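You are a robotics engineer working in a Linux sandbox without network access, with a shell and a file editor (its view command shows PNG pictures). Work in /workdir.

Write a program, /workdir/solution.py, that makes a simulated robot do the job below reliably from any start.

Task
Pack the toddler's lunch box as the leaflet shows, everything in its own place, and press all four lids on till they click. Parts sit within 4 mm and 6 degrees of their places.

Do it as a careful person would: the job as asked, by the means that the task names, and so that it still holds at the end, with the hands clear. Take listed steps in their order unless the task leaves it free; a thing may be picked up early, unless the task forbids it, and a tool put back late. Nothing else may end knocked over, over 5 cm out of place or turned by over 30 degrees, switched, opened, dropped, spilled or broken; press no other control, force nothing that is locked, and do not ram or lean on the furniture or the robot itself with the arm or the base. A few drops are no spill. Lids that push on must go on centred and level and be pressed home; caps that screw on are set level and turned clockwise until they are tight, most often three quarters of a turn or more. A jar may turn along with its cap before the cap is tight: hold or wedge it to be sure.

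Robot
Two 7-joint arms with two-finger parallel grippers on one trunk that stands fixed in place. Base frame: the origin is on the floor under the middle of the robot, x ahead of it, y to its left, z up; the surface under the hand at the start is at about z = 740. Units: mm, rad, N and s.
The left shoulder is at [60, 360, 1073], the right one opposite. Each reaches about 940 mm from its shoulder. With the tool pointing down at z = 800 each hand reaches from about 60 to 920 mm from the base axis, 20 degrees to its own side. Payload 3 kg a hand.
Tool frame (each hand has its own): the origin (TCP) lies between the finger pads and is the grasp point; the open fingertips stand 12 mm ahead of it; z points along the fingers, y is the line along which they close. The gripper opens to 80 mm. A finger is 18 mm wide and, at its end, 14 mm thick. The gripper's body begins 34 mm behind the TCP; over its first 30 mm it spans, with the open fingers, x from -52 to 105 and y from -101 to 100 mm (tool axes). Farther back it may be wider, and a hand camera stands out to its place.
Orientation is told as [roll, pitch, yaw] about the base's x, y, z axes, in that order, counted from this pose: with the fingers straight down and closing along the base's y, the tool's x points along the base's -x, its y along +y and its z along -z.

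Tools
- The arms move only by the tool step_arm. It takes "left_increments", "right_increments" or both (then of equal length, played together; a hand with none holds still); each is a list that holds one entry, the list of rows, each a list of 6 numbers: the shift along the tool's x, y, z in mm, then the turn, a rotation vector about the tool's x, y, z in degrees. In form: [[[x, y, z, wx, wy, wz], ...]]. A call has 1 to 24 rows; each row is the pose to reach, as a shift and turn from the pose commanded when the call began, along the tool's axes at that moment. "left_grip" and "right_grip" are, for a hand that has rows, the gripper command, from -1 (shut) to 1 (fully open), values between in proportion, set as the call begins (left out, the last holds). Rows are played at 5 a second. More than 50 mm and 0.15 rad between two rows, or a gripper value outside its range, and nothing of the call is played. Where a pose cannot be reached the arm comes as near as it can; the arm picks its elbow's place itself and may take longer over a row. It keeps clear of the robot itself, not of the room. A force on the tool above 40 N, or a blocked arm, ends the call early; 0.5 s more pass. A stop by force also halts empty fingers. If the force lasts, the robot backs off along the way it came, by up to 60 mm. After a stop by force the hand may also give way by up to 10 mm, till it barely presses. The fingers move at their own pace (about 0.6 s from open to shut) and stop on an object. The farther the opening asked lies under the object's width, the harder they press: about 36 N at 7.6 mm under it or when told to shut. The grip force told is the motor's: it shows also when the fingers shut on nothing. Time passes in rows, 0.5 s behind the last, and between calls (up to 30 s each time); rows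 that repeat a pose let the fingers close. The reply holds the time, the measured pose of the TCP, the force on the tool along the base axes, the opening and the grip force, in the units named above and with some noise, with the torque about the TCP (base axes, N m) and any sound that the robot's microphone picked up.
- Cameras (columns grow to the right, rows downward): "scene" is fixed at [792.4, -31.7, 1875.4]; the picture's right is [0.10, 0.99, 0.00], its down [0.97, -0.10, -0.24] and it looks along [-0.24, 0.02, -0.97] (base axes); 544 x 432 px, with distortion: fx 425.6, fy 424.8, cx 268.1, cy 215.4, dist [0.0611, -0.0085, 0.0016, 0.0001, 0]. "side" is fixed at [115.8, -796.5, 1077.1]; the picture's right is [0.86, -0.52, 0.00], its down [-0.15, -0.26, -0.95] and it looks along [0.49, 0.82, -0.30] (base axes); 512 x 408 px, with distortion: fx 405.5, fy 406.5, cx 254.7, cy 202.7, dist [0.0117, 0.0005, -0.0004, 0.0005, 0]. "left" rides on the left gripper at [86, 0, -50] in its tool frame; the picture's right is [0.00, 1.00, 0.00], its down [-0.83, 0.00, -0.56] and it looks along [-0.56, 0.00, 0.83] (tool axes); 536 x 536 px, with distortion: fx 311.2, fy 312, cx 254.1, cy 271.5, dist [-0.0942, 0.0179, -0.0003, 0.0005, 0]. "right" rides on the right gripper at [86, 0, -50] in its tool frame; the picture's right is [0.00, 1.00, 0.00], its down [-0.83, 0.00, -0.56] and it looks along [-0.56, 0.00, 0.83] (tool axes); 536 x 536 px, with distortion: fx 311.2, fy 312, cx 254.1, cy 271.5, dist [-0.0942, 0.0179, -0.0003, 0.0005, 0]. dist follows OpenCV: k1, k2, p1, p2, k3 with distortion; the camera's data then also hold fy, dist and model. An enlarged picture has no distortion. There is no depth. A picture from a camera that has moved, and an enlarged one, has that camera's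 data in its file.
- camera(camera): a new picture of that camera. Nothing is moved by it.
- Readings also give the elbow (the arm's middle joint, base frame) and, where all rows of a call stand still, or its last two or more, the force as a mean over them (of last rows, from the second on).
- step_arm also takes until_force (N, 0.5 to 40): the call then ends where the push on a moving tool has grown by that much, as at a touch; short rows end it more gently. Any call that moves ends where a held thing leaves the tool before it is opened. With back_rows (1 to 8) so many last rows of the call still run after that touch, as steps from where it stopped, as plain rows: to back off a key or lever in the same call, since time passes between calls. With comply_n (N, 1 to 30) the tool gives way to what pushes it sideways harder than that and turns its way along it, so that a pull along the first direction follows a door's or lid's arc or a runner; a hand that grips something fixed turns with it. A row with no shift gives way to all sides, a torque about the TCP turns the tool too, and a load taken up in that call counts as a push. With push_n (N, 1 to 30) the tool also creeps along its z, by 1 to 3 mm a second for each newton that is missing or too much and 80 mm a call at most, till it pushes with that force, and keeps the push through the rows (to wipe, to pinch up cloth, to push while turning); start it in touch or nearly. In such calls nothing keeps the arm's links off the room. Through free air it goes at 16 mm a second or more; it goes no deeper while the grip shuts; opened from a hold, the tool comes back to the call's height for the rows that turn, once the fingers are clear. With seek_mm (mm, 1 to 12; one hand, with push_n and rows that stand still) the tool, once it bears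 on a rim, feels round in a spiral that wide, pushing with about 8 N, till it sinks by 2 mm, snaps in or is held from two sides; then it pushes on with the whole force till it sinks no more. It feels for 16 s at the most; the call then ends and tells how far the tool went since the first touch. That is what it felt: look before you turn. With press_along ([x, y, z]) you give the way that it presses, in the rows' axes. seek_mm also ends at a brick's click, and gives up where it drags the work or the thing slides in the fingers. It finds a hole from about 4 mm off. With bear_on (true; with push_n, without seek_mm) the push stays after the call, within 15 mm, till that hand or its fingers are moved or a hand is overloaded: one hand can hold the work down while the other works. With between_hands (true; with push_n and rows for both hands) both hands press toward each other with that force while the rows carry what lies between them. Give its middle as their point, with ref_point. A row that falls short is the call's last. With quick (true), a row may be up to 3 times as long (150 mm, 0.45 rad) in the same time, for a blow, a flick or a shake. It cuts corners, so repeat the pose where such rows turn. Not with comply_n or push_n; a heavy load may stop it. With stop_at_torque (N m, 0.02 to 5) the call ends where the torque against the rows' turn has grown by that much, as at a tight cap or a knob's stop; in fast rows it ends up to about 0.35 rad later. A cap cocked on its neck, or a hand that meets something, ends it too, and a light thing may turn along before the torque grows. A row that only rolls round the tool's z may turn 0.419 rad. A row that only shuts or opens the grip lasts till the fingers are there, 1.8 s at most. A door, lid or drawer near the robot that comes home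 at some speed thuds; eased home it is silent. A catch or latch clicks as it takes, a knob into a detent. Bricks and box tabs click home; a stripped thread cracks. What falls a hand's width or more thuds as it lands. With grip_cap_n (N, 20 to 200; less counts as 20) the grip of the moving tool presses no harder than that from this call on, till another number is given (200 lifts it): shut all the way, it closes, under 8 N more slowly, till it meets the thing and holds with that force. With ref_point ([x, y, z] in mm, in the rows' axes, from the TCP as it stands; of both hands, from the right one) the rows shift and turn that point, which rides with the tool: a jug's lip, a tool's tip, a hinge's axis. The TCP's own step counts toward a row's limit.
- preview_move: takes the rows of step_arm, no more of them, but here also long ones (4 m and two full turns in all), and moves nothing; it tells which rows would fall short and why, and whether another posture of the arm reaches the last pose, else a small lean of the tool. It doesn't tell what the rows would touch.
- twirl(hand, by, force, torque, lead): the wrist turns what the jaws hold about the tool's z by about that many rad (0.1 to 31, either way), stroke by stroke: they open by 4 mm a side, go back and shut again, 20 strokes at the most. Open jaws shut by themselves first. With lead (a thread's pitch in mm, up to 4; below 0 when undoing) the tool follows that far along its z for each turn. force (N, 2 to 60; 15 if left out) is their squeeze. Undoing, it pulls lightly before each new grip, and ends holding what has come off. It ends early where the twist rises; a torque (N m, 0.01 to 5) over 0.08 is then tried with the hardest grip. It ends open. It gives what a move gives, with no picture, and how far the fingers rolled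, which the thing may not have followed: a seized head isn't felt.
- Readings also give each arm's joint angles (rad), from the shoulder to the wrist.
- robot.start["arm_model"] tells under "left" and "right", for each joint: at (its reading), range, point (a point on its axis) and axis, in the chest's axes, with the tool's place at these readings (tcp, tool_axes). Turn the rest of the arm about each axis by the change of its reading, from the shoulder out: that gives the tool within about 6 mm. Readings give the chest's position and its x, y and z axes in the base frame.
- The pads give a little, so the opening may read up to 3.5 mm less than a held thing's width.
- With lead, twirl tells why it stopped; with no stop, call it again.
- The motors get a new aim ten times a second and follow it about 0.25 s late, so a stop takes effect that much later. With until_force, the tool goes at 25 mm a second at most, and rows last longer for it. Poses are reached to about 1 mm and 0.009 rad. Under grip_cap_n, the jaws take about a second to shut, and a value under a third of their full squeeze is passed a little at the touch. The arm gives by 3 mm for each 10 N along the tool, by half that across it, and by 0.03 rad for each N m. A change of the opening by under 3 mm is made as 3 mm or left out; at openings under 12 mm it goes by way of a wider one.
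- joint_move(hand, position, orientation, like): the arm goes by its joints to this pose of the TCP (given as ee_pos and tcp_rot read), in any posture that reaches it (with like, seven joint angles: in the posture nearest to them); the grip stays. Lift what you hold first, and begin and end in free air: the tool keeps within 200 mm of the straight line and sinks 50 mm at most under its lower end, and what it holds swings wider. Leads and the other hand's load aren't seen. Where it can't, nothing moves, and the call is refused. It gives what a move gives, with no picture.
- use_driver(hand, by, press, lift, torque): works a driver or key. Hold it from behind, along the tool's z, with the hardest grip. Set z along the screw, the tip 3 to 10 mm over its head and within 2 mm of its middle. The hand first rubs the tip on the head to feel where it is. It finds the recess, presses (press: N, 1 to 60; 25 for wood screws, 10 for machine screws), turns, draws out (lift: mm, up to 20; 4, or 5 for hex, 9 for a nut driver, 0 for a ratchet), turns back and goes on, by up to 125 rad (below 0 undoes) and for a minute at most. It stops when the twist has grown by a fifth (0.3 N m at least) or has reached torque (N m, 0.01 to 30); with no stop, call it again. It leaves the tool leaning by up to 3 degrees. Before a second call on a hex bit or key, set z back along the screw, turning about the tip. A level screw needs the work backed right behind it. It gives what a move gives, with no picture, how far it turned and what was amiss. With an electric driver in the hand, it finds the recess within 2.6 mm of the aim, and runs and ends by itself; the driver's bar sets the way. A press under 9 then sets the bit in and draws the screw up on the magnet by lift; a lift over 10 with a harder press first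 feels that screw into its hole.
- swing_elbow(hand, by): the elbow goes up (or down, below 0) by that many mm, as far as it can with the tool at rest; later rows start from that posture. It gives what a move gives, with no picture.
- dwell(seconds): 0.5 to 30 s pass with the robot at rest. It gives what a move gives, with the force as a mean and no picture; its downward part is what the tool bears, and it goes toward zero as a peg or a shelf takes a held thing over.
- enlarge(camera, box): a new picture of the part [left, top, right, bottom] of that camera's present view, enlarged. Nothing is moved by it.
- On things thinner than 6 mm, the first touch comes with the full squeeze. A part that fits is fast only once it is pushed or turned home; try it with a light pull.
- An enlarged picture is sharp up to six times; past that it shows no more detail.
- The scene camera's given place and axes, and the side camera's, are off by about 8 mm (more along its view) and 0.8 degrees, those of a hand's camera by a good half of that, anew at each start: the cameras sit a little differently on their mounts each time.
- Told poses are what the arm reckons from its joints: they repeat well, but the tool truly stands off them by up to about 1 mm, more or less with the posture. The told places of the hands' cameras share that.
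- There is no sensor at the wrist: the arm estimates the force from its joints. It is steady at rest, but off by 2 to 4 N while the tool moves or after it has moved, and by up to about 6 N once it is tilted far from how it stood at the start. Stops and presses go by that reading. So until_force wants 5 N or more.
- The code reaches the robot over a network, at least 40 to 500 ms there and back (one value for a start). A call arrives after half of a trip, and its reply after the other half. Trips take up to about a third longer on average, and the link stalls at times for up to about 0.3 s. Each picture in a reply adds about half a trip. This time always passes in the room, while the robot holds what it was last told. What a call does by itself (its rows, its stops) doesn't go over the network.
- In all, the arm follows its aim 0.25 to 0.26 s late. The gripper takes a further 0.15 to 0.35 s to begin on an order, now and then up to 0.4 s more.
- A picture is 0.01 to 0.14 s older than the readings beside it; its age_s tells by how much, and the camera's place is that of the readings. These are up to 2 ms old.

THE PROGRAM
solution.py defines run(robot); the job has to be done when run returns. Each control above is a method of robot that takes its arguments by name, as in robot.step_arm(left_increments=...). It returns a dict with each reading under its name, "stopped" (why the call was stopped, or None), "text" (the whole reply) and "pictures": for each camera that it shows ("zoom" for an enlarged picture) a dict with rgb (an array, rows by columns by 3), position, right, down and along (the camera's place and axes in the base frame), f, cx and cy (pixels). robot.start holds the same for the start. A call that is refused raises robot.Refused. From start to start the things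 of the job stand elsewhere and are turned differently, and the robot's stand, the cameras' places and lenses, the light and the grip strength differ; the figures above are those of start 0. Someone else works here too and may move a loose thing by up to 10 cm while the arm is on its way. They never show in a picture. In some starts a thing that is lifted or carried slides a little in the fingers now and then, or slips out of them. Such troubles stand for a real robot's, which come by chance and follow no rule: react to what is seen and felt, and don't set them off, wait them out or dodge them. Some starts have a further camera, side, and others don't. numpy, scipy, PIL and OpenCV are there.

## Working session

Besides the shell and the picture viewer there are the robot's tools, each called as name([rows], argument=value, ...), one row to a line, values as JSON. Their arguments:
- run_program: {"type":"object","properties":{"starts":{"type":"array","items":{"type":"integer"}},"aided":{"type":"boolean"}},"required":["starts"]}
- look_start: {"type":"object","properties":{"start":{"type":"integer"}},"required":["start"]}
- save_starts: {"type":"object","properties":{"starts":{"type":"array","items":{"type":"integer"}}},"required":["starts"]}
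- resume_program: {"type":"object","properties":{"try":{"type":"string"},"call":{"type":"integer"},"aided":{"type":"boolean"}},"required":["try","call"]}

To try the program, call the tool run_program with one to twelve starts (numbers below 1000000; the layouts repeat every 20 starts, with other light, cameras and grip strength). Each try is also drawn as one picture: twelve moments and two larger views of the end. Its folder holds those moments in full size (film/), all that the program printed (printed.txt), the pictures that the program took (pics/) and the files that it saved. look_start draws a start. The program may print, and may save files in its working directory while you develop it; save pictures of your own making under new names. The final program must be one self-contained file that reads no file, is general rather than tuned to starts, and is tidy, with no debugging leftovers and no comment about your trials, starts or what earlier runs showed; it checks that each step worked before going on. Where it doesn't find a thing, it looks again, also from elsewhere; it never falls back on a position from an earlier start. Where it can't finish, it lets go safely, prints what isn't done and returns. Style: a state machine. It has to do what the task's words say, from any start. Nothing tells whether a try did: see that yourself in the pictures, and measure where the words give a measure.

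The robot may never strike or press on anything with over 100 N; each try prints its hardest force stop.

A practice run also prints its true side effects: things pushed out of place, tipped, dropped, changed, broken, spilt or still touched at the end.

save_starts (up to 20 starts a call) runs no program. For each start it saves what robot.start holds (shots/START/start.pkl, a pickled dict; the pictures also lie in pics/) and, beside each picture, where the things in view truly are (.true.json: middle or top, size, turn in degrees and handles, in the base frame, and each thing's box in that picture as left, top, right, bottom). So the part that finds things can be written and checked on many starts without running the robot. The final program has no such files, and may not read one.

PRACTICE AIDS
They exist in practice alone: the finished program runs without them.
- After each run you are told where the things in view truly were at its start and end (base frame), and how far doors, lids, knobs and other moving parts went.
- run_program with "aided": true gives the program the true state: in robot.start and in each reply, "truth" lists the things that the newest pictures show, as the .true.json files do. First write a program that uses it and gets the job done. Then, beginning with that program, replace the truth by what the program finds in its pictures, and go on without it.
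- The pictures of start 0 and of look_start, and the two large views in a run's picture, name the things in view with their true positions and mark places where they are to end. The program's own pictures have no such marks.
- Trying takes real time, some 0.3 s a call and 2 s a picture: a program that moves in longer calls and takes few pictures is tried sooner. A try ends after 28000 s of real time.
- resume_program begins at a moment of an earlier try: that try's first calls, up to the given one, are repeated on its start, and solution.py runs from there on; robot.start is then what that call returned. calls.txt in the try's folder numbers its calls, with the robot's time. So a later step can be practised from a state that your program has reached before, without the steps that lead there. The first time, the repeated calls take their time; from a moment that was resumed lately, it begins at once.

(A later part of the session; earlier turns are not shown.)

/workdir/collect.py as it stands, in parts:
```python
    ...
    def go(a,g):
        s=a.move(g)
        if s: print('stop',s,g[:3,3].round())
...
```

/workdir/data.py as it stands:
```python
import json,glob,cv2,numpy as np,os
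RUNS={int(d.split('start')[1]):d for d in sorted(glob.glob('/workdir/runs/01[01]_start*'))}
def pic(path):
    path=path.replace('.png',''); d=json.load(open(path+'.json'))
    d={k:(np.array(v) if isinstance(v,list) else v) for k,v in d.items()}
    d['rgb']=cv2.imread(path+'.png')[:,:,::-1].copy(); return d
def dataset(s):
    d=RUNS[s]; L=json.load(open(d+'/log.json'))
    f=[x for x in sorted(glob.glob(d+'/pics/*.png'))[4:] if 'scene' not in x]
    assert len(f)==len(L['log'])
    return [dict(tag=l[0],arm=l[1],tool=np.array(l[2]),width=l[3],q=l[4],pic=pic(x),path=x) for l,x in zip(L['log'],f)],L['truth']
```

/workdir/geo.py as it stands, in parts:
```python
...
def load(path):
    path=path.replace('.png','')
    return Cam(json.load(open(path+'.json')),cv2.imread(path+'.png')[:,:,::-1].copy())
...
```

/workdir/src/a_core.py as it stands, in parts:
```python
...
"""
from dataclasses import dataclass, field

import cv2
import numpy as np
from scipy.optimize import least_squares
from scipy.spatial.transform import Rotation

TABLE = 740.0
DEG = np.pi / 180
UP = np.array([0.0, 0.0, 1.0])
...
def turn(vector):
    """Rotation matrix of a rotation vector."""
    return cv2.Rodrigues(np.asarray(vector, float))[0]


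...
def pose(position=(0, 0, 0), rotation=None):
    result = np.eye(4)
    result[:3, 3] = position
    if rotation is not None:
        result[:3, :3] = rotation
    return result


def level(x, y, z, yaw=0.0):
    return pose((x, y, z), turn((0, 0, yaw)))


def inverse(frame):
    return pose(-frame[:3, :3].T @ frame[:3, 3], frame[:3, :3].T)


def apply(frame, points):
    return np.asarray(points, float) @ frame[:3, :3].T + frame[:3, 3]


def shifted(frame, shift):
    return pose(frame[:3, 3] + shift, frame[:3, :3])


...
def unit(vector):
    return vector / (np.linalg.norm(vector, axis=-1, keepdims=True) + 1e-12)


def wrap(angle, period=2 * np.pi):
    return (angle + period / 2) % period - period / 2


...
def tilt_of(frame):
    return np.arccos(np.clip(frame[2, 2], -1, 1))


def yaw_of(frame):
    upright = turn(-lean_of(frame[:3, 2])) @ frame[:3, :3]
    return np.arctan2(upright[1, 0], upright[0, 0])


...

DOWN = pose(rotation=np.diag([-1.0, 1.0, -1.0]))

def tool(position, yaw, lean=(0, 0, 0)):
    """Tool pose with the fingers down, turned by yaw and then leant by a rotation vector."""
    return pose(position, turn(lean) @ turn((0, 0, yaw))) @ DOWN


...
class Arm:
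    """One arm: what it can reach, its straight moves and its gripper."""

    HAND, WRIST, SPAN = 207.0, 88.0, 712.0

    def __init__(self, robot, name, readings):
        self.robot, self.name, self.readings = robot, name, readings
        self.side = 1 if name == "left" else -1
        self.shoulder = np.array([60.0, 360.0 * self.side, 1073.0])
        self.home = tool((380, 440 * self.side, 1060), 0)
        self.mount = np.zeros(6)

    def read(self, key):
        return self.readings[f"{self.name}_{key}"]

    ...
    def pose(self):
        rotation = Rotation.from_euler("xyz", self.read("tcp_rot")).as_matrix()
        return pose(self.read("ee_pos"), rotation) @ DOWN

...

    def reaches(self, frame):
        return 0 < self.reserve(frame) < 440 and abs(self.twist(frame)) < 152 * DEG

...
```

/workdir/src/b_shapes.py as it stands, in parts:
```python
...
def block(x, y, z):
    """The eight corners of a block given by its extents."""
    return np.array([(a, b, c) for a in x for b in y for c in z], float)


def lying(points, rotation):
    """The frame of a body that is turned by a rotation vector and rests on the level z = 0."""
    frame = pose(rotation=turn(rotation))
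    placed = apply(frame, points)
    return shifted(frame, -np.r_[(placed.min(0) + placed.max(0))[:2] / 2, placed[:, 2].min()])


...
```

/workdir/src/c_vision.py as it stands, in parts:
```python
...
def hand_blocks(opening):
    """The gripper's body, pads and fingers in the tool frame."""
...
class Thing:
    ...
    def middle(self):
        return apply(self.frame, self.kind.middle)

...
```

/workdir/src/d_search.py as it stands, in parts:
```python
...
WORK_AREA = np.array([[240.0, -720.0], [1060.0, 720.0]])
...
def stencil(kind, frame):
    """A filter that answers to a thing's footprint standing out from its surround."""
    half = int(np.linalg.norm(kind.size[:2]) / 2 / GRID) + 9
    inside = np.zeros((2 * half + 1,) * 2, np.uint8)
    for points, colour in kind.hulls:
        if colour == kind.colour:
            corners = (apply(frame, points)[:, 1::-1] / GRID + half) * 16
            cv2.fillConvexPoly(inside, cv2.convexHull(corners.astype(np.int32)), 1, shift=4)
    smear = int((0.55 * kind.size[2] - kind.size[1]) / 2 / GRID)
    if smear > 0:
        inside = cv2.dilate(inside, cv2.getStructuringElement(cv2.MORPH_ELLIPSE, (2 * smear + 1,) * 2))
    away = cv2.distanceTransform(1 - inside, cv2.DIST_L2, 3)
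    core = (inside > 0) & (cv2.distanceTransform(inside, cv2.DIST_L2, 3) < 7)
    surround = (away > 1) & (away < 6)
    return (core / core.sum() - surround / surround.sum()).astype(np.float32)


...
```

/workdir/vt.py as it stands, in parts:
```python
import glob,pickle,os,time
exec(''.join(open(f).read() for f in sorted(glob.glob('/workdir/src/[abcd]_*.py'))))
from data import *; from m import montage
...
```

View /workdir/a.png

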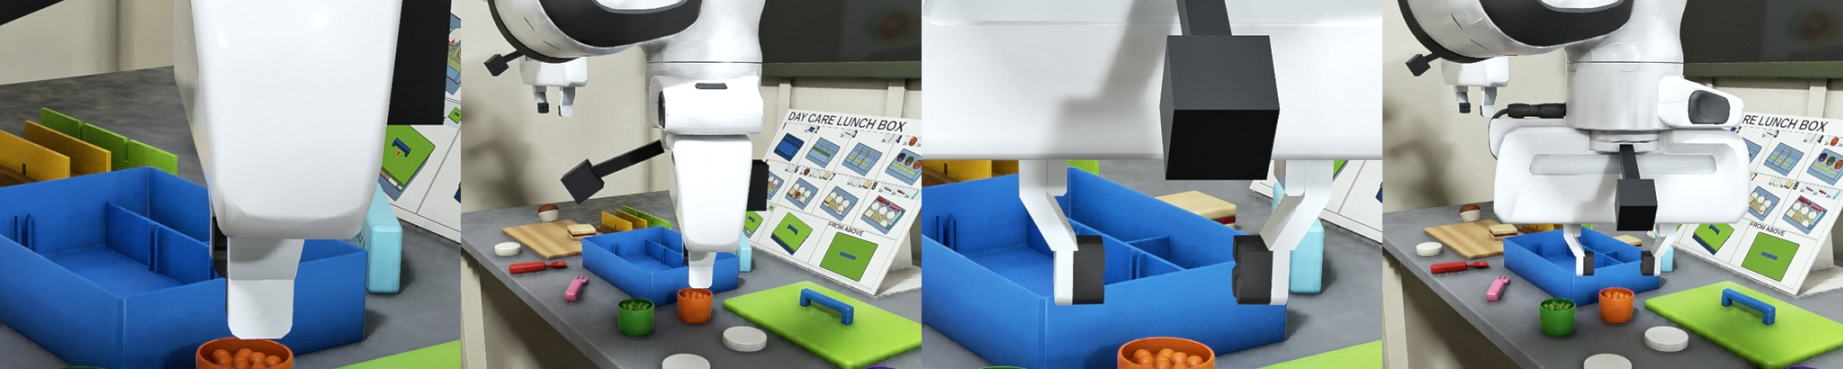

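```bash
cd /workdir && cat runs/007_start0/printed.txt | cut -c1-170 | head -40; echo ....; cat runs/008_start0/printed.txt runs/009_start0/printed.txt| cut -c1-150 | grep -i -E "grip|snap|clos" | head -40; grep -h -i -m3 -A3 "preview\|fall short\|would" runs/00[1-6]*/printed.txt | cut -c1-400 | head -12; python3 -c "
import pickle
s=pickle.load(open('shots/0/start.pkl','rb'))
for j in s['arm_model']['left']['joints'] if 'joints' in s['arm_model']['left'] else [s['arm_model']['left']]: print(j)
"
```

```text
down [792. 333. 778.] -> [792.3, 333.7, 778.0] F [1.0, -0.5, -0.9] w 22.3 0.0  
grip [792.3 333.7 778. ] -> [792.3, 333.5, 778.1] F [0.9, -0.5, -0.8] w 3.3 36.0  
up [792. 333. 850.] -> [792.4, 332.9, 850.3] F [1.1, -1.6, -2.2] w 3.3 35.5  
over [627.   64.5 820. ] -> [627.0, 64.5, 820.1] F [0.7, -0.4, -1.6] w 3.3 36.2  
insert [627.   64.5 772. ] -> [628.2, 63.9, 775.9] F [-0.3, 1.2, 8.3] w 3.3 36.2  
open [628.2  63.9 775.9] -> [628.3, 63.9, 775.9] F [1.3, -0.3, 2.1] w 20.2 0.1  
   NOW [('long divider', [628.0, 63.0, 762.0], -90.0, 0)]
down [756. 332. 778.] -> [755.7, 331.8, 778.5] F [1.1, -0.6, 0.9] w 20.2 0.1  
grip [755.7 331.8 778.5] -> [755.7, 331.6, 778.4] F [1.2, -0.2, 0.5] w 3.8 35.7  
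up [756. 332. 850.] -> [756.3, 332.1, 849.9] F [2.1, -0.2, -2.5] w 3.8 35.3  
over [627.  30. 820.] -> [626.5, 30.8, 819.8] F [1.0, -0.8, -1.3] w 3.8 35.9  
insert [627.  30. 772.] -> [628.3, 29.6, 792.4] F [0.7, 0.0, -1.3] w 3.8 35.9 stopped in row 8 (left hand): the force on the tool changed by as much as was asked; the com
open [628.3  29.6 792.4] -> [627.4, 30.7, 792.5] F [0.7, -1.2, -0.2] w 19.6 0.2  
   NOW [('short divider', [720.0, 332.0, 764.0], -90.0, 0), ('short divider', [628.0, 30.0, 762.0], 180.0, 0)]
down [720. 332. 778.] -> [720.1, 331.6, 778.3] F [0.3, -0.7, -0.5] w 22.6 0.0  
grip [720.1 331.6 778.3] -> [720.1, 331.6, 778.3] F [0.3, -0.6, -0.5] w 3.8 35.5  
up [720. 332. 850.] -> [719.9, 331.4, 849.8] F [1.5, -0.3, -3.3] w 3.8 36.2  
over [627.  99. 820.] -> [627.4, 99.9, 819.6] F [0.0, 0.0, -1.3] w 3.8 35.8  
insert [627.  99. 772.] -> [628.1, 98.4, 792.4] F [0.1, 0.6, 0.6] w 3.8 36.3 stopped in row 9 (left hand): the force on the tool changed by as much as was asked; the comm
open [628.1  98.4 792.4] -> [627.1, 98.5, 792.5] F [0.6, 0.6, -0.5] w 19.6 0.0  
   NOW [('short divider', [628.0, 98.0, 762.0], -180.0, 0), ('short divider', [628.0, 30.0, 762.0], -180.0, 0)]
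down [ 623. -435.  782.] -> [622.6, -435.7, 782.5] F [0.5, 0.3, -0.2] w 70.0 0.1  
grip [ 622.6 -435.7  782.5] -> [622.7, -435.6, 782.6] F [0.5, 0.3, -0.2] w 48.4 21.6  
up [ 623. -435.  860.] -> [623.7, -435.0, 860.3] F [0.4, 2.4, -1.9] w 48.4 20.9  
over [660.5 133.5 810. ] -> [660.7, 133.2, 809.7] F [-0.2, 1.4, 0.0] w 48.4 21.0  
insert [660.5 133.5 780. ] -> [661.2, 133.2, 791.9] F [-0.1, 1.7, 0.2] w 48.4 21.1 stopped in row 9 (right hand): the force on the tool changed by as much as was asked; t
open [661.2 133.2 791.9] -> [661.2, 133.3, 791.9] F [-0.1, 1.8, -0.2] w 56.5 0.0  
   NOW [('purple snack pot', [661.0, 134.0, 763.0], -28.0, 0)]
down [ 502. -125.  782.] -> [502.3, -125.1, 781.6] F [-0.8, 0.9, 0.1] w 70.5 0.0  
grip [ 502.3 -125.1  781.6] -> [502.2, -125.0, 781.7] F [0.0, 0.8, 0.2] w 48.9 20.9  
up [ 502. -125.  860.] -> [501.9, -125.3, 859.8] F [0.1, 3.1, -3.0] w 48.9 21.1  
over [660.5  64.5 810. ] -> [660.3, 64.8, 810.0] F [0.4, 2.5, -0.6] w 48.9 21.2  
insert [660.5  64.5 780. ] -> [661.3, 64.7, 791.8] F [-0.8, 2.1, 0.7] w 48.9 20.8 stopped in row 9 (right hand): the force on the tool changed by as much as was asked; th
open [661.3  64.7 791.8] -> [661.2, 64.7, 791.8] F [-0.8, 1.3, 0.6] w 55.9 0.0  
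   NOW [('green snack pot', [661.0, 65.0, 763.0], -134.0, 0)]
down [ 596. -131.  782.] -> [596.5, -130.4, 782.3] F [0.6, 1.1, -0.2] w 69.9 0.2  
grip [ 596.5 -130.4  782.3] -> [596.6, -130.4, 782.2] F [0.8, 1.2, -0.1] w 48.6 21.4  
up [ 596. -131.  860.] -> [595.5, -131.2, 860.1] F [-0.3, 1.3, -2.4] w 48.6 20.6  
over [660.5  -4.5 810. ] -> [660.6, -4.5, 810.2] F [-0.1, 1.6, -1.3] w 48.6 21.6  
insert [660.5  -4.5 780. ] -> [661.2, -4.4, 791.9] F [-0.1, 0.9, -0.5] w 48.6 21.5 stopped in row 9 (right hand): the force on the tool changed by as much as was asked; t
....
grip [ 517.3 -431.8  756.6] -> [517.3, -431.7, 756.6] F [0.4, 0.9, 0.8] w 55.2 22.0  
grip [ 489.8 -260.2  757.6] -> [489.8, -260.5, 757.6] F [-0.1, 1.9, -0.9] w 55.5 21.1  
press28 [662.2  65.1 798.9] -> [663.7, 66.2, 797.8] F [-4.1, -1.6, 28.2] w 0.0 27.7  ['heard: snap']
grip [ 609.5 -230.4  763.6] -> [609.9, -228.6, 764.0] F [1.0, 1.0, 12.7] w 50.4 1.0  
grip [634.6 326.3 775.2] -> [634.6, 326.2, 775.3] F [-1.5, -0.1, -0.5] w 48.4 9.9  
grip [474.1 322.9 758.7] -> [474.1, 322.9, 758.7] F [0.5, -0.7, 0.8] w 45.1 1.4 stopped in row 2 (left hand): the held thing left the tool;  
grip [819.7 150.5 764.4] -> [819.8, 150.5, 764.4] F [0.6, -1.0, -1.7] w 48.4 10.0  
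grip [465.5 194.4 758.8] -> [465.5, 194.4, 758.8] F [1.2, 0.7, -1.5] w 17.2 24.2  
grip [487.2  42.  761.3] -> [487.3, 42.0, 760.8] F [1.5, 1.1, 2.7] w 17.2 25.0  
grip [733.2  16.4 865.5] -> [734.3, 16.6, 865.4] F [0.7, 0.9, -1.8] w 14.2 0.0  
grip [804.2  43.7 857.9] -> [804.1, 43.6, 858.0] F [1.3, 0.6, -0.2] w 14.2 0.0  
grip50 [636.5 512.1 775.9] -> [636.5, 512.1, 775.9] F [-0.6, -0.6, -1.0] w 49.9 0.0  
grip47 [636.5 512.1 775.9] -> [636.5, 512.1, 775.8] F [0.0, -0.7, -1.0] w 47.1 0.3 stopped in row 5 (left hand): the held thing left the tool;  
grip44 [636.5 512.1 775.8] -> [636.5, 512.1, 775.8] F [-0.1, -0.7, -0.9] w 43.6 1.7 stopped in row 3 (left hand): the held thing left the tool;  
grip50 [480.2 399.9 777.9] -> [480.1, 399.9, 777.9] F [0.0, -1.0, -4.6] w 49.6 0.1  
grip47 [480.1 399.9 777.9] -> [480.1, 399.9, 777.9] F [0.0, -1.1, -4.6] w 46.8 0.3  
grip44 [480.1 399.9 777.9] -> [480.1, 399.9, 777.9] F [-0.1, -1.0, -4.6] w 44.2 1.0  
grip0 [480.1 399.9 777.9] -> [480.1, 399.9, 777.8] F [0.0, -1.0, -4.5] w 17.2 32.0  
grip50 [937.9 374.7 756.5] -> [938.0, 374.7, 756.6] F [-0.1, -1.4, -2.0] w 49.6 0.1  
grip47 [938.  374.7 756.6] -> [938.0, 374.7, 756.6] F [-0.1, -1.4, -1.9] w 46.8 0.9 stopped in row 5 (left hand): the held thing left the tool;  
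grip44 [938.  374.7 756.6] -> [938.0, 374.7, 756.7] F [-0.2, -1.4, -1.8] w 44.2 2.1  
grip41 [938.  374.7 756.7] -> [937.9, 374.7, 756.6] F [-0.1, -1.4, -2.0] w 41.5 3.7  
grip [ 745.4 -239.5  775.9] -> [745.2, -239.7, 775.9] F [-0.2, 1.7, 0.7] w 13.7 35.9  
press30 [648.7  49.9 824.2] -> [649.1, 50.5, 822.7] F [-6.6, -4.3, 28.7] w 13.7 35.9  ['heard: snap']
{'at': [0.27559, -0.09913, 0.1035, 2.3157, 0.01257, 0.92433, 0.37141], 'range': [[-2.86234, 2.86234], [-1.72788, 1.72788], [-2.86234, 2.86234], [0.10472, 3.03687], [-2.86234, 2.86234], [-0.57596, 3.12414], [-3.64774, 2.07694]], 'point': [[60.0, 360.0, 0.0], [60.0, 360.0, 0.0], [29.9, 368.5, 314.4], [106.2, 338.1, 322.6], [437.8, 208.0, 157.2], [437.8, 208.0, 157.2], [519.9, 176.1, 50.2]], 'axis': [[0.0, 0.0, -1.0], [0.272, 0.9623, 0.0], [0.0952, -0.0269, -0.9951], [0.3696, 0.9292, 0.0102], [-0.7441, 0.2893, 0.6022], [0.3625, 0.932, 0.0001], [-0.0003, 0.0, 1.0]], 'slides': [False, False, False, False, False, False, False], 'tcp': [519.9, 176.1, -49.8], 'tool_axes': [[-1.0, -0.0004, -0.0003], [-0.0004, 1.0, 0.0], [0.0003, 0.0, -1.0]]}
```

```bash
cd /workdir && cat > src/e_plan.py <<'EOF'


# ----------------------------------------------------------------------------- planning

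def surface(solids, spacing):
    """Points spread over the faces of blocks."""
    points = []
    for solid in solids:
        low, high = solid.min(0), solid.max(0)
        axes = [np.linspace(a, b, int(np.ceil((b - a) / spacing)) + 1) for a, b in zip(low, high)]
        grid = np.stack(np.meshgrid(*axes), -1).reshape(-1, 3)
        points.append(grid[np.any((grid == low) | (grid == high), axis=1)])
    return np.vstack(points)


BODY = surface([block((-29, 29), (-100, 100), (-56, -35)), block((72, 104), (-15, 15), (-62, -42)),
                block((-51, -30), (-45, 45), (-80, -58))], 11.0)
WRIST = surface([block((-33, 33), (-100, 100), (-105, -60)), block((-60, 60), (-60, 60), (-260, -110))], 30.0)


@lru_cache
def finger_points(opening):
    return surface(hand_blocks(opening)[1:], 4.8)


class Terrain:
    """The height of all that stands on the table, widened by three margins."""

    TIGHT, EASY, WIDE = 2, 5, 8

    def __init__(self, things):
        self.origin = WORK_AREA[0]
        heights = np.zeros(np.diff(WORK_AREA, axis=0)[0].astype(int), np.float32)
        solids = [apply(thing.frame, solid) for thing in things for solid in thing.kind.solids]
        for solid in sorted(solids, key=lambda solid: solid[:, 2].max()):
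            corners = ((solid[:, 1::-1] - self.origin[::-1]) * 16).astype(np.int32)
            cv2.fillConvexPoly(heights, cv2.convexHull(corners), float(solid[:, 2].max() - TABLE), shift=4)
        self.heights = {margin: cv2.dilate(heights, disc(margin)) for margin in (0, self.TIGHT, self.EASY, self.WIDE)}

    def under(self, points, margin):
        heights = self.heights[margin]
        cells = np.clip(np.rint(points[:, :2] - self.origin).astype(int), 0, np.array(heights.shape) - 1)
        return TABLE + heights[cells[:, 0], cells[:, 1]]

    def room(self, frame, points, margin):
        """How far points of a frame could sink before they touch."""
        placed = apply(frame, points)
        return (placed[:, 2] - self.under(placed, margin)).min()

    def hand_room(self, frame, opening, margin=TIGHT):
        return min(self.room(frame, finger_points(opening), margin), self.room(frame, BODY, self.WIDE) - 1.5,
                   self.room(frame, WRIST, self.WIDE) - 10)


@dataclass
class Hold:
    """How the jaws take a kind of thing: they close along its y."""
    height: float               # of the TCP over its foot
    width: float
    squeeze: float              # the opening asked
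    offsets: tuple = (0,)       # along its length
    rolls: tuple = (0,)         # leans, in degrees, that it follows when the jaws shut
    soft: bool = False

    @property
    def release(self):
        return self.width + 6


UPRIGHT_ROLLS = (0, -4, 4, -8, 8, -12, 12)
HOLDS = {
    LONG_DIVIDER: Hold(32, 4, 0, (0, -15, 15, -55, 55), UPRIGHT_ROLLS),
    SHORT_DIVIDER: Hold(32, 4, 0, (-19, 19, 0), UPRIGHT_ROLLS),
    ORANGE_POT: Hold(41, 50, 44), GREEN_POT: Hold(41, 50, 44), PURPLE_POT: Hold(41, 50, 44),
    POT_LID: Hold(16.5, 57, 50), SANDWICH: Hold(24, 50, 46),
    RICE_CAKE: Hold(17, 50, 41, soft=True), MUFFIN: Hold(31, 50, 40, soft=True),
    FORK: Hold(17.5, 16, 10, (-16, -2, -34)), SPOON: Hold(17.5, 16, 10, (-16, -2, -34)),
    ICE_PACK: Hold(46, 20, 13, (0, -20, 20, -38, 38), UPRIGHT_ROLLS), COVER: Hold(36, 14, 0),
}


@dataclass
class Option:
    """One way to take a thing or to put it down."""
    cost: float
    tool: np.ndarray
    opening: float = 0.0        # of the jaws on their way down
    fall: float = 0.0           # of the thing after it is let go


@dataclass
class Plan:
    cost: float
    arm: Arm
    thing: Thing
    grasp: np.ndarray           # the tool in the thing's frame
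    pick: Option
    place: Option
    spot: np.ndarray = None     # where the thing is put down on its way, if it is


def spins(kind):
    count = kind.symmetry or 24
    return [level(0, 0, 0, 2 * np.pi * k / count) for k in range(count)]


def grasps(kind):
    """The tool frames in which a thing can be held, with what each costs."""
    hold = HOLDS[kind]
    for rank, offset in enumerate(hold.offsets):
        for flip in (0, np.pi) if kind.symmetry == 1 else (0,):
            for pitch in (0, -8, 8, -16, 16, -24, 24, -32, 32, -40, 40, -48, 48, -56, 56):
                pads = level(offset, 0, hold.height - 6, flip) @ pose(rotation=turn((0, pitch * DEG, 0)))
                lift = 6 + abs(pitch) / 25
                yield pads @ pose((0, 0, lift)) @ DOWN, 0.1 * abs(offset - hold.offsets[0]) + 0.1 * abs(pitch)


def aligned(thing):
    """A thing's frame; a round one is turned so that its y is level."""
    if thing.kind.symmetry:
        return thing.frame
    return thing.frame @ level(0, 0, 0, np.arctan2(thing.frame[2, 1], thing.frame[2, 0]) if tilt_of(thing.frame) > 0.03
                               else -yaw_of(thing.frame))


def strain(arm, frame):
    """What an arm's posture costs; infinite where it does not reach."""
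    if not arm.reaches(frame):
        return np.inf
    twist, reserve = abs(arm.twist(frame)) / DEG, arm.reserve(frame)
    return (0.3 * tilt_of(frame @ DOWN) / DEG + 0.02 * twist + 0.2 * max(twist - 125, 0) + 0.3 * max(12 - reserve, 0)
            + 0.6 * max(8 - arm.wrist_bend(frame) / DEG, 0) + 0.02 * max(-arm.side * frame[1, 3] - 100, 0))


def best_pick(arm, thing, grasp, terrain):
    hold, frame, options = HOLDS[thing.kind], aligned(thing), []
    for spin in spins(thing.kind):
        for roll in hold.rolls:
            pads = frame @ spin @ grasp @ pose(rotation=turn((roll * DEG, 0, 0)))
            options.append(Option(strain(arm, pads) + 2.5 * abs(roll) + 40 * abs(pads[2, 1]) * (roll == 0), pads))
    best = Option(np.inf, frame)
    for option in sorted(options, key=lambda option: option.cost):
        for extra, margin, penalty in ((19, Terrain.EASY, 0), (14, Terrain.TIGHT, 6), (9, Terrain.TIGHT, 16)):
            if option.cost + penalty < best.cost:
                opening = max(hold.width + extra, 14)
                lift = max(1.5 - terrain.hand_room(option.tool, opening, margin), 0)
                if lift < 3 and option.cost + penalty + 4 * lift < best.cost:
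                    best = Option(option.cost + penalty + 4 * lift, shifted(option.tool, UP * lift), opening)
    return best


def set_down(arm, kind, pads, terrain):
    """The lowest that the tool can come towards this pose with room to let go."""
    if not arm.reaches(pads) and not arm.reaches(shifted(pads, UP * 30)):
        return Option(np.inf, pads)
    hold = HOLDS[kind]
    fall = max(1 - min(terrain.hand_room(pads, opening) for opening in (max(hold.width - 8 * hold.soft, 0), hold.release)), 0)
    pads = shifted(pads, UP * fall)
    return Option(strain(arm, pads) + fall, pads, hold.release, fall)


def best_place(arm, kind, goals, grasp, terrain):
    """goals are the frames at which the thing may be put, each with its cost."""
    options = []
    for goal, cost in goals:
        options.append(set_down(arm, kind, goal @ grasp, terrain))
        options[-1].cost += cost
    return min(options, key=lambda option: option.cost)


def equals(kind, goal):
    return [(goal @ spin, 0.0) for spin in spins(kind)]


class Planner:
    """Finds the arm and the grasp with which a thing gets to its place."""

    def __init__(self, arms, things, thing):
        self.arms, self.thing, self.kind = arms, thing, thing.kind
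        self.others = [other for other in things if other is not thing]
        self.without = Terrain(self.others)
        terrain = Terrain(things)
        picks = [(arm, grasp, cost, best_pick(arm, thing, grasp, terrain))
                 for arm in arms for grasp, cost in grasps(self.kind)]
        self.picks = [entry for entry in picks if entry[3].cost < np.inf]

    def towards(self, goals, spot=None):
        plans = []
        for arm, grasp, cost, pick in sorted(self.picks, key=lambda entry: entry[2] + entry[3].cost)[:24]:
            place = best_place(arm, self.kind, goals, grasp, self.without)
            if place.cost < np.inf:
                plans.append(Plan(cost + pick.cost + place.cost, arm, self.thing, grasp, pick, place, spot))
        return plans

    def spots(self):
        """Free, level places between the other things, the handiest first."""
        heights = self.without.heights[0][::2, ::2]
        edges = cv2.morphologyEx(heights, cv2.MORPH_GRADIENT, np.ones((3, 3))) > 1
        room = 2 * cv2.distanceTransform(1 - edges.astype(np.uint8), cv2.DIST_L2, 5)
        low = heights < (BOARD.size[2] + 1 if self.kind.size[0] < 60 else 1)
        middles = np.array([thing.middle[:2] for thing in self.others + [self.thing] if thing.kind is not LEAFLET])
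        among = cv2.convexHull(middles.astype(np.float32))
        box = next(thing for thing in self.others if thing.kind is BOX)
        needed = np.linalg.norm(self.kind.size[:2]) / 2 + 8
        rated = []
        for i, j in 10 * np.argwhere((low & (room > needed))[::10, ::10]):
            place = WORK_AREA[0] + 2 * np.array([i, j])
            if (cv2.pointPolygonTest(among, tuple(place), True) > 0
                    and cv2.pointPolygonTest(box.footprint, tuple(place), True) < 0):
                far = max(np.linalg.norm(place - arm.shoulder[:2]) for arm in self.arms)
                cost = max(needed + 45 - room[i, j], 0) + 0.25 * max(far - 760, 0) + 0.03 * np.linalg.norm(place - self.thing.middle[:2])
                rated.append((cost, np.r_[place, TABLE + heights[i, j]]))
        chosen = []
        for _, place in sorted(rated, key=lambda entry: entry[0]):
            if all(np.linalg.norm(place - other) > 70 for other in chosen):
                chosen.append(place)
        return chosen[:5]

    def attitudes(self):
        """The ways to put the thing down on its way, each with its cost."""
        upright = [(np.eye(4), 0.0)]
        if tilt_of(self.thing.frame) < 45 * DEG:
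            return upright
        tipped = [(lying(self.kind.points, (0, lean * DEG, 0)), 1.2 * abs(lean)) for lean in (-24, -12, 12, 24)]
        return upright + tipped + [(lying(self.kind.points, (0, s * tilt_of(self.thing.frame), 0)), 70.0) for s in (-1, 1)]

    def onward(self, frame, goals):
        """What it would cost to go on from a frame with a straight hand."""
        thing = Thing(self.kind, frame)
        return min([40 + goals[0][0][2, 3] - TABLE + 100] + [
            cost + best_pick(arm, thing, grasp, self.without).cost + place
            for arm, grasp, cost, place in self.straight_places(goals)])

    def straight_places(self, goals):
        if not hasattr(self, "places"):
            self.places = [(arm, grasp, cost, best_place(arm, self.kind, goals, grasp, self.without).cost)
                           for arm in self.arms for grasp, cost in grasps(self.kind) if tilt_of(grasp @ DOWN) < 10 * DEG]
            self.places = sorted(self.places, key=lambda entry: entry[2] + entry[3])[:8]
        return self.places

    def plans(self, goal, detour):
        """All plans, the best first; a stop on the way costs the detour."""
        goals = equals(self.kind, goal)
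        plans = [plan for plan in self.towards(goals) if plan.place.fall < 62]
        for plan in plans:
            plan.cost += 1.0 * tilt_of(plan.grasp @ DOWN) / DEG
        ideal = min(cost + place for _, _, cost, place in self.straight_places(goals))
        if self.kind not in DIVIDERS and min([plan.cost for plan in plans] + [np.inf]) > ideal + detour:
            for spot in self.spots():
                for yaw in np.arange(0, 2 * np.pi, np.pi / 4) if self.kind.symmetry else (0,):
                    frame = level(*spot, yaw)
                    turns = spins(self.kind) if not self.kind.symmetry else [np.eye(4)]
                    stops = [(frame @ spin @ attitude, cost) for spin in turns for attitude, cost in self.attitudes()]
                    ways = [plan for plan in self.towards(stops, frame) if plan.place.fall < 4]
                    rest = detour + self.onward(frame, goals) if ways else 0
                    for plan in ways:
                        plan.cost += rest
                    plans += ways
        return sorted(plans, key=lambda plan: plan.cost)
EOF
python3 - <<'EOF'
s=open('/workdir/src/a_core.py').read()
s=s.replace("from dataclasses import dataclass, field\n","from dataclasses import dataclass, field\nfrom functools import lru_cache\n").replace("from scipy.optimize import least_squares\n","")
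s=s.replace('''    def reaches(self, frame):''','''    def wrist_bend(self, frame):
        """About how far the hand is bent in from the line of the forearm."""
        offset = frame[:3, 3] - self.HAND * frame[:3, 2] - self.shoulder
        outward = unit(offset * (1, 1, 0))
        across, rise = offset @ outward - self.WRIST, offset[2]
        span = np.hypot(across, rise)
        opening = np.arccos(np.clip((self.FOREARM ** 2 + span ** 2 - self.UPPER_ARM ** 2) / (2 * self.FOREARM * span), -1, 1))
        return 78 * DEG + np.arctan2(rise, across) - opening - np.arcsin(frame[:3, 2] @ outward)

    def reaches(self, frame):''')
s=s.replace("HAND, WRIST, SPAN = 207.0, 88.0, 712.0","HAND, WRIST, UPPER_ARM, FOREARM, SPAN = 207.0, 88.0, 327.0, 393.0, 712.0")
s=s.replace("return 0 < self.reserve(frame) < 440 and abs(self.twist(frame)) < 152 * DEG","return (0 < self.reserve(frame) < 540 and abs(self.twist(frame)) < 152 * DEG\n                and self.wrist_bend(frame) > -22 * DEG)")
s=s.replace('''DOWN = pose(''','''def disc(radius):
    return cv2.getStructuringElement(cv2.MORPH_ELLIPSE, (2 * radius + 1,) * 2)


DOWN = pose(''')
open('/workdir/src/a_core.py','w').write(s)
s=open('/workdir/src/d_search.py').read()
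s=s.replace("cv2.getStructuringElement(cv2.MORPH_ELLIPSE, (2 * smear + 1,) * 2)","disc(smear)")
open('/workdir/src/d_search.py','w').write(s)
s=open('/workdir/vt.py').read()
s=s.replace("[abcd]_*","[a-e]_*")
open('/workdir/vt.py','w').write(s)
EOF
cat > t8.py <<'EOF'
from vt import *
import sys
np.set_printoptions(precision=0,suppress=True,linewidth=200)
Q=np.pi/2
STEPS=[(LONG_DIVIDER,-18,14.5,4,Q),(SHORT_DIVIDER,-18,-20,4,0),(SHORT_DIVIDER,-18,49,4,0),(ORANGE_POT,15.5,-54.5,4,0),(GREEN_POT,15.5,14.5,4,0),(PURPLE_POT,15.5,83.5,4,0),
(POT_LID,15.5,-54.5,36.5,0),(POT_LID,15.5,14.5,36.5,0),(POT_LID,15.5,83.5,36.5,0),(MUFFIN,-51.5,14.5,4,0),(RICE_CAKE,-51.5,-54.5,4,0),(SANDWICH,-51.5,83.5,4,0),(RICE_CAKE,-51.5,-54.5,20,0),(SANDWICH,-51.5,83.5,26,0),
(FORK,66.5,-58.75,4,-Q),(SPOON,66.5,58.75,4,-Q),(ICE_PACK,-18,-103,4,0),(COVER,0,0,47,Q)]
N={k.name:k for k in KINDS}; arms=[Arm(None,n,{}) for n in('left','right')]
for s in (list(map(int,sys.argv[1:])) or RUNS):
    W=[Thing(N[n],f) for n,f in pickle.load(open('world%d.pkl'%s,'rb'))]
    box=[t for t in W if t.kind is BOX][0]; box.frame=level(*box.frame[:3,3],wrap(yaw_of(box.frame),np.pi)); done=[]; t0=time.time(); print('---',s,box.frame[:2,3])
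    for k,u,v,z,yaw in STEPS:
        goal=box.frame@level(u,v,z,yaw); o=''
        for hop in range(3):
            P=sorted([p for t in W if t.kind is k and t not in done for p in Planner(arms,W,t).plans(goal,30)[:1]],key=lambda p:p.cost)
            if not P: o+=' NONE'; break
            p=P[0]; o+=' | %s c%.0f %s pick t%.0f c%.0f o%.0f g(%.0f,p%.0f) place z%.0f fall %.0f'%(p.arm.name[0],p.cost,p.thing.middle[:2],tilt_of(p.pick.tool@DOWN)/DEG,p.pick.cost,p.pick.opening,p.grasp[0,3],tilt_of(p.grasp@DOWN)/DEG,p.place.tool[2,3],p.place.fall)
            if p.spot is None: p.thing.frame=goal; done.append(p.thing); break
            f=p.place.tool@inverse(p.grasp); o+=' VIA %s t%.0f'%(p.spot[:3,3],tilt_of(f)/DEG); p.thing.frame=p.spot if tilt_of(f)<.6 else f
        if len(sys.argv)==2 or 'VIA' in o or 'NONE' in o or p.pick.cost>12 or tilt_of(p.grasp@DOWN)>.05: print(k.name,o)
    print('%.0fs'%(time.time()-t0))
EOF
python3 t8.py 20
```

```text
--- 20 [643.  49.]
long divider  | l c1 [791. 332.] pick t0 c1 o23 g(0,p0) place z776 fall 0
short divider  | l c2 [719. 331.] pick t0 c1 o23 g(-19,p0) place z776 fall 0
short divider  | l c2 [755. 331.] pick t0 c1 o23 g(-19,p0) place z776 fall 0
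orange pot  | r c8 [ 596. -131.] pick t0 c0 o69 g(0,p0) place z793 fall 8
green pot  | r c8 [ 501. -125.] pick t0 c0 o69 g(0,p0) place z793 fall 8
purple pot  | r c9 [ 623. -436.] pick t0 c0 o69 g(0,p0) place z793 fall 8
pot lid  | r c0 [ 490. -262.] pick t0 c0 o76 g(0,p0) place z793 fall 0
pot lid  | r c0 [ 518. -433.] pick t0 c0 o76 g(0,p0) place z793 fall 0
pot lid  | r c1 [ 605. -233.] pick t0 c0 o76 g(0,p0) place z793 fall 0
muffin  | l c27 [636. 507.] pick t24 c8 o69 g(0,p0) place z793 fall 18
rice cake  | l c34 [472. 322.] pick t0 c1 o69 g(0,p0) place z793 fall 32
sandwich  | l c42 [633. 325.] pick t0 c1 o69 g(0,p0) place z809 fall 41
rice cake  | l c79 [936. 373.] pick t40 c16 o69 g(5,p40) place z767 fall 0 VIA [600. 320. 750.] t0 | l c17 [600. 320.] pick t0 c0 o69 g(0,p0) place z793 fall 16
sandwich  | l c23 [819. 151.] pick t0 c3 o69 g(0,p0) place z809 fall 19
fork  | l c218 [497.  58.] pick t48 c15 o35 g(-40,p48) place z757 fall 0 VIA [800. 140. 740.] t0 | l c214 [800. 140.] pick t32 c17 o35 g(-38,p32) place z758 fall 0 VIA [800. 140. 740.] t0 | l c214 [800. 140.] pick t32 c17 o35 g(-38,p32) place z758 fall 0 VIA [800. 140. 740.] t0
spoon  | l c49 [484. 189.] pick t0 c1 o35 g(-16,p0) place z809 fall 48
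ice pack  | r c55 [827.  41.] pick t16 c7 o39 g(-40,p16) place z811 fall 21
box lid  | r c1 [ 745. -241.] pick t0 c1 o33 g(0,p0) place z823 fall 0
6s
```

```bash
cd /workdir && python3 - <<'EOF'
s=open('src/e_plan.py').read()
s=s.replace("FORK: Hold(17.5, 16, 10, (-16, -2, -34)), SPOON: Hold(17.5, 16, 10, (-16, -2, -34)),","FORK: Hold(18, 16, 10, (-16, -2, -34), ROLLS), SPOON: Hold(18, 16, 10, (-16, -2, -34), ROLLS),").replace("UPRIGHT_ROLLS","ROLLS")
s=s.replace("low = heights < (BOARD.size[2] + 1 if self.kind.size[0] < 60 else 1)","low = heights < BOARD.size[2] + 1")
open('src/e_plan.py','w').write(s)
EOF
python3 t8.py | cut -c1-330
```

```text
--- 26 [683.  46.]
purple pot  | r c23 [ 641. -229.] pick t8 c2 o69 g(-1,p8) place z794 fall 9
muffin  NONE
rice cake  | l c63 [853.  78.] pick t24 c10 o69 g(3,p24) place z795 fall 18
fork  | r c82 [550. -28.] pick t8 c33 o30 g(-2,p0) place z809 fall 47
ice pack  | r c41 [847. -35.] pick t8 c5 o39 g(-39,p8) place z810 fall 20
6s
--- 20 [643.  49.]
rice cake  | l c79 [936. 373.] pick t40 c16 o69 g(5,p40) place z767 fall 0 VIA [600. 320. 750.] t0 | l c17 [600. 320.] pick t0 c0 o69 g(0,p0) place z793 fall 16
fork  | l c68 [497.  58.] pick t4 c19 o35 g(-34,p0) place z809 fall 47
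ice pack  | r c55 [827.  41.] pick t16 c7 o39 g(-40,p16) place z811 fall 21
7s
--- 21 [695. -49.]
long divider  | l c37 [867. 200.] pick t8 c31 o23 g(55,p0) place z776 fall 0
fork  | r c71 [ 542. -129.] pick t4 c22 o35 g(-2,p0) place z809 fall 47
spoon  | l c98 [537.  14.] pick t4 c17 o35 g(-16,p0) place z768 fall 0 VIA [640. 200. 750.] t0 | l c49 [640. 200.] pick t0 c1 o35 g(-16,p0) place z809 fall 47
ice pack  | l c56 [856.  25.] pick t16 c6 o39 g(-40,p16) place z811 fall 21
box lid  | r c30 [ 893. -423.] pick t16 c7 o33 g(-2,p16) place z823 fall 0
6s
--- 22 [ 708. -115.]
rice cake  | l c53 [872. 171.] pick t16 c7 o69 g(-2,p16) place z797 fall 19
sandwich  NONE
spoon  | r c62 [ 526. -113.] pick t4 c13 o35 g(-2,p0) place z809 fall 47
ice pack  | r c40 [781.  64.] pick t8 c4 o39 g(-39,p8) place z810 fall 20
6s
--- 23 [645. -50.]
pot lid  | r c17 [ 818. -102.] pick t8 c4 o76 g(1,p8) place z794 fall 1
muffin  | r c61 [472. 271.] pick t67 c30 o69 g(-1,p8) place z794 fall 19
rice cake  | r c37 [490. 171.] pick t16 c19 o64 g(0,p0) place z793 fall 16
fork  | l c71 [ 512. -135.] pick t4 c22 o35 g(-34,p0) place z809 fall 47
7s
--- 24 [643.   8.]
muffin  | l c50 [895. 303.] pick t16 c7 o69 g(-2,p16) place z795 fall 20
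sandwich  | l c50 [496. 366.] pick t18 c30 o69 g(0,p0) place z809 fall 19
fork  | l c68 [502. -36.] pick t4 c19 o35 g(-34,p0) place z809 fall 47
ice pack  | l c41 [829.  32.] pick t8 c4 o39 g(-39,p8) place z810 fall 20
6s
--- 25 [645.  -0.]
sandwich  | l c35 [868. 374.] pick t8 c4 o69 g(-1,p8) place z810 fall 20
fork  | r c68 [492. -49.] pick t4 c20 o35 g(-2,p0) place z809 fall 47
spoon  | r c66 [486.  64.] pick t4 c17 o35 g(-2,p0) place z809 fall 47
6s
--- 27 [703.  31.]
purple pot  | r c23 [ 549. -349.] pick t8 c2 o69 g(-1,p8) place z794 fall 9
muffin  | l c78 [934. 301.] pick t32 c16 o69 g(4,p32) place z781 fall 0 VIA [640. 360. 750.] t0 | l c19 [640. 360.] pick t0 c0 o69 g(0,p0) place z793 fall 18
fork  | r c69 [519. -43.] pick t4 c19 o35 g(-16,p0) place z809 fall 47
spoon  | l c102 [545. 108.] pick t9 c17 o35 g(-1,p8) place z768 fall 0 VIA [640. 300. 750.] t0 | l c49 [640. 300.] pick t0 c2 o35 g(-16,p0) place z809 fall 47
ice pack  NONE
6s
--- 28 [524.  63.]
spoon  | l c103 [365. 117.] pick t4 c21 o35 g(-16,p0) place z768 fall 0 VIA [440. 300. 750.] t0 | l c50 [440. 300.] pick t0 c3 o35 g(-16,p0) place z809 fall 47
7s
--- 29 [595. -95.]
sandwich  | r c34 [443. 289.] pick t14 c15 o69 g(0,p0) place z809 fall 19
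fork  | r c77 [ 467. -179.] pick t4 c29 o30 g(-16,p0) place z809 fall 47
spoon  | l c68 [441. -28.] pick t4 c20 o35 g(-16,p0) place z809 fall 47
6s
--- 31 [650. -92.]
sandwich  | r c33 [485. 309.] pick t11 c14 o69 g(0,p0) place z809 fall 19
fork  | r c67 [ 499. -218.] pick t4 c19 o35 g(-16,p0) place z809 fall 47
spoon  | r c94 [481. -62.] pick t4 c11 o35 g(-34,p0) place z758 fall 0 VIA [500. -60. 740.] t0 | l c49 [500. -60.] pick t0 c2 o35 g(-16,p0) place z809 fall 47
box lid  | r c16 [ 865. -473.] pick t8 c5 o33 g(-1,p8) place z823 fall 0
6s
--- 34 [695.   2.]
long divider  | l c45 [880. 236.] pick t12 c43 o18 g(15,p0) place z776 fall 0
orange pot  | r c54 [ 880. -106.] pick t24 c10 o69 g(-3,p24) place z796 fall 10
fork  | r c94 [566. -62.] pick t12 c45 o30 g(-2,p0) place z809 fall 47
spoon  | l c101 [551.  88.] pick t4 c20 o35 g(-16,p0) place z768 fall 0 VIA [640. 260. 750.] t0 | l c49 [640. 260.] pick t0 c2 o35 g(-16,p0) place z809 fall 47
ice pack  | l c69 [860.  42.] pick t16 c20 o39 g(-40,p16) place z811 fall 21
box lid  | r c18 [ 865. -381.] pick t8 c6 o33 g(-1,p8) place z823 fall 0
6s
--- 38 [685. -11.]
orange pot  | r c23 [ 839. -192.] pick t8 c2 o69 g(-1,p8) place z794 fall 9
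muffin  | l c83 [938. 281.] pick t40 c17 o69 g(5,p40) place z781 fall 0 VIA [620. 300. 750.] t0 | l c19 [620. 300.] pick t0 c0 o69 g(0,p0) place z793 fall 18
fork  | r c63 [532. -67.] pick t4 c13 o35 g(-34,p0) place z809 fall 47
spoon  | l c78 [556.  79.] pick t9 c16 o35 g(-35,p8) place z810 fall 48
ice pack  | l c50 [847. 121.] pick t8 c27 o39 g(20,p0) place z809 fall 19
box lid  | r c59 [ 867. -391.] pick t32 c14 o33 g(-4,p32) place z823 fall 0
5s
```

```bash
cd /workdir && python3 - <<'EOF'
s=open('src/e_plan.py').read()
s=s.replace("ROLLS = (0, -4, 4, -8, 8, -12, 12)","ROLLS = (0, -3, 3, -6, 6, -9, 9, -12, 12, -16, 16, -20, 20)")
s=s.replace("COVER: Hold(36, 14, 0)","COVER: Hold(36, 14, 0, (0, -15, 15), ROLLS[:5])")
s=s.replace("for pitch in (0, -8, 8, -16, 16, -24, 24, -32, 32, -40, 40, -48, 48, -56, 56):","for pitch in range(-88, 89, 8) if kind.falls else range(-48, 49, 8):")
s=s.replace("lift = 6 + abs(pitch) / 25","lift = 6 + min(abs(pitch), 40) / 25")
s=s.replace("""    if not arm.reaches(frame):
        return np.inf
""","""    if not arm.reaches(frame) or tilt_of(frame @ DOWN) > 50 * DEG:
        return np.inf
""")
s=s.replace("+ 2.5 * abs(roll) +","+ abs(roll) + 0.15 * roll ** 2 +")
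open('src/e_plan.py','w').write(s)
s=open('src/a_core.py').read()
s=s.replace("393.0, 712.0","393.0, 715.0").replace("< 152 * DEG","< 157 * DEG")
open('src/a_core.py','w').write(s)
EOF
python3 t8.py 21 23 26 27 34 38 | cut -c1-400; python3 -c "
from data import *
for s in (27,34): print([(t['name'],t['centre'],t['yaw']) for t in dataset(s)[1] if t['name'] in('ice pack','lunch box','chunky fork')])"
```

```text
--- 21 [695. -49.]
long divider  | l c34 [867. 200.] pick t9 c33 o18 g(0,p0) place z776 fall 0
fork  | r c65 [ 542. -129.] pick t6 c16 o35 g(-2,p0) place z809 fall 47
spoon  | l c94 [537.  14.] pick t6 c13 o35 g(-16,p0) place z768 fall 0 VIA [640. 200. 750.] t0 | l c49 [640. 200.] pick t0 c2 o35 g(-16,p0) place z809 fall 47
ice pack  | l c56 [856.  25.] pick t16 c6 o39 g(-40,p16) place z811 fall 21
box lid  | r c19 [ 893. -423.] pick t8 c6 o33 g(-16,p8) place z823 fall 0
7s
--- 23 [645. -50.]
pot lid  | r c17 [ 818. -102.] pick t8 c4 o76 g(1,p8) place z794 fall 1
muffin  | r c80 [472. 271.] pick t43 c18 o69 g(-4,p32) place z771 fall 0 VIA [ 620. -220.  740.] t0 | r c19 [ 620. -220.] pick t0 c0 o69 g(0,p0) place z793 fall 18
rice cake  | r c37 [490. 171.] pick t16 c19 o64 g(0,p0) place z793 fall 16
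fork  | l c67 [ 512. -135.] pick t6 c18 o35 g(-34,p0) place z809 fall 47
9s
--- 26 [683.  46.]
purple pot  | r c23 [ 641. -229.] pick t8 c2 o69 g(-1,p8) place z794 fall 9
muffin  NONE
rice cake  | l c53 [853.  78.] pick t16 c11 o69 g(2,p16) place z795 fall 18
fork  | r c77 [550. -28.] pick t6 c29 o30 g(-2,p0) place z809 fall 47
ice pack  | r c40 [847. -35.] pick t8 c4 o39 g(-39,p8) place z810 fall 20
7s
--- 27 [703.  31.]
purple pot  | r c23 [ 549. -349.] pick t8 c2 o69 g(-1,p8) place z794 fall 9
muffin  | l c77 [934. 301.] pick t32 c15 o69 g(4,p32) place z781 fall 0 VIA [640. 360. 750.] t0 | l c19 [640. 360.] pick t0 c0 o69 g(0,p0) place z793 fall 18
fork  | r c68 [519. -43.] pick t3 c19 o35 g(-16,p0) place z809 fall 47
spoon  | l c77 [545. 108.] pick t6 c19 o35 g(-34,p0) place z809 fall 47
ice pack  NONE
6s
--- 34 [695.   2.]
long divider  | l c48 [880. 236.] pick t12 c46 o18 g(15,p0) place z776 fall 0
orange pot  | r c53 [ 880. -106.] pick t24 c9 o69 g(-3,p24) place z796 fall 10
fork  | r c88 [566. -62.] pick t6 c39 o25 g(-2,p0) place z809 fall 47
spoon  | l c73 [551.  88.] pick t6 c14 o35 g(-34,p0) place z809 fall 47
ice pack  | l c63 [860.  42.] pick t16 c14 o39 g(-40,p16) place z811 fall 21
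7s
--- 38 [685. -11.]
muffin  | l c82 [938. 281.] pick t40 c16 o69 g(5,p40) place z781 fall 0 VIA [620. 300. 750.] t0 | l c19 [620. 300.] pick t0 c0 o69 g(0,p0) place z793 fall 18
fork  | r c61 [532. -67.] pick t6 c14 o35 g(-16,p0) place z809 fall 47
spoon  | l c74 [556.  79.] pick t9 c13 o35 g(-35,p8) place z810 fall 48
ice pack  | l c48 [847. 121.] pick t9 c27 o39 g(0,p0) place z809 fall 19
6s
[('lunch box', [702.0, 32.0, 768.0], -87.0), ('ice pack', [853.0, 29.0, 763.0], -114.0), ('chunky fork', [519.0, -43.0, 748.0], 109.0)]
[('lunch box', [695.0, 0.0, 768.0], -90.0), ('ice pack', [859.0, 40.0, 763.0], 27.0), ('chunky fork', [567.0, -63.0, 748.0], -110.0)]
```

```bash
cd /workdir && cat > t9.py <<'EOF'
from vt import *
np.set_printoptions(precision=0,suppress=True,linewidth=200)
N={k.name:k for k in KINDS}; arms=[Arm(None,n,{}) for n in('left','right')]
for s,k in((27,ICE_PACK),(26,MUFFIN)):
    W=[Thing(N[n],f) for n,f in pickle.load(open('world%d.pkl'%s,'rb'))]
    W=[t for t in W if t.kind in(BOX,LEAFLET,COVER,BOARD,RACK,k,ICE_PACK) or (k is MUFFIN and t.kind in(SANDWICH,RICE_CAKE))]
    th=[t for t in W if t.kind is k][0]; ter=Terrain(W); print([(t.kind.name,t.frame[:2,3],round(yaw_of(t.frame)/DEG)) for t in W])
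    R=[]
    for arm in arms:
        for g,c in grasps(k):
            for sp in spins(k):
                for roll in HOLDS[k].rolls:
                    p=aligned(th)@sp@g@pose(rotation=turn((roll*DEG,0,0)))
                    if strain(arm,p)<1e9 and abs(p[2,1])<.4:
                        r=(ter.room(p,finger_points(HOLDS[k].width+9),2),ter.room(p,BODY,8)-1.5,ter.room(p,WRIST,8)-10)
                        R.append((min(r),arm.name,g[0,3].round(),round(tilt_of(g@DOWN)/DEG),roll,np.array(r),p[:3,3],round(tilt_of(p@DOWN)/DEG)))
    for r in sorted(R,key=lambda r:-r[0])[:5]: print(r)
    if k is MUFFIN: print(len(Planner(arms,W,th).picks),Planner(arms,W,th).spots())
EOF
python3 t9.py
```

```text
[('box lid', array([ 795., -246.]), 91), ('cutting board', array([648., 336.]), 88), ('lunch box', array([703.,  31.]), -177), ('leaflet', array([940.,  11.]), -95), ('rack', array([810., 326.]), 92), ('ice pack', array([854.,  29.]), 66)]
(np.float64(-7.106523824181181), 'right', np.float64(-41.0), 24, 3, array([ 3., -7., 21.]), array([838.,  -9., 787.]), 24)
(np.float64(-12.317897407058581), 'right', np.float64(-41.0), 24, 6, array([  1., -12.,  20.]), array([838.,  -9., 787.]), 25)
(np.float64(-13.291576278271464), 'right', np.float64(-41.0), 24, 9, array([-12., -13.,  19.]), array([838.,  -9., 787.]), 26)
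(np.float64(-15.88089793580832), 'right', np.float64(-40.0), 16, 12, array([-16.,  -0.,  25.]), array([838.,  -8., 787.]), 20)
(np.float64(-16.381383117501628), 'right', np.float64(-41.0), 24, 12, array([-16., -14.,  18.]), array([838.,  -9., 787.]), 27)
[('cutting board', array([639., 346.]), 90), ('box lid', array([ 802., -290.]), 90), ('lunch box', array([683.,  46.]), 180), ('leaflet', array([940.,  61.]), -89), ('rack', array([805., 342.]), 92), ('rice cake', array([563., 286.]), 1), ('ice pack', array([847., -35.]), 40), ('rice cake', array([853.,  78.]), 2), ('sandwich', array([790., 212.]), 7), ('sandwich', array([641., 542.]), 32), ('muffin', array([667., 207.]), -82)]
(np.float64(-28.005736661548895), 'left', np.float64(-7.0), 72, 0, array([-28.,   8.,  24.]), array([671., 183., 772.]), 3)
(np.float64(-29.320031119408327), 'left', np.float64(-7.0), 64, 0, array([-29.,   3.,  19.]), array([671., 182., 772.]), 11)
(np.float64(-30.677312772580308), 'left', np.float64(-6.0), 56, 0, array([-31.,  -2.,  12.]), array([671., 181., 772.]), 19)
(np.float64(-30.677312772580308), 'right', np.float64(6.0), 56, 0, array([-31.,  -2.,  12.]), array([671., 181., 772.]), 19)
(np.float64(-31.904339949218866), 'left', np.float64(-4.0), 32, 0, array([-32., -22.,   0.]), array([671., 178., 770.]), 43)
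0 [array([640., 360., 750.]), array([660., 280., 750.]), array([ 740., -120.,  740.])]
```

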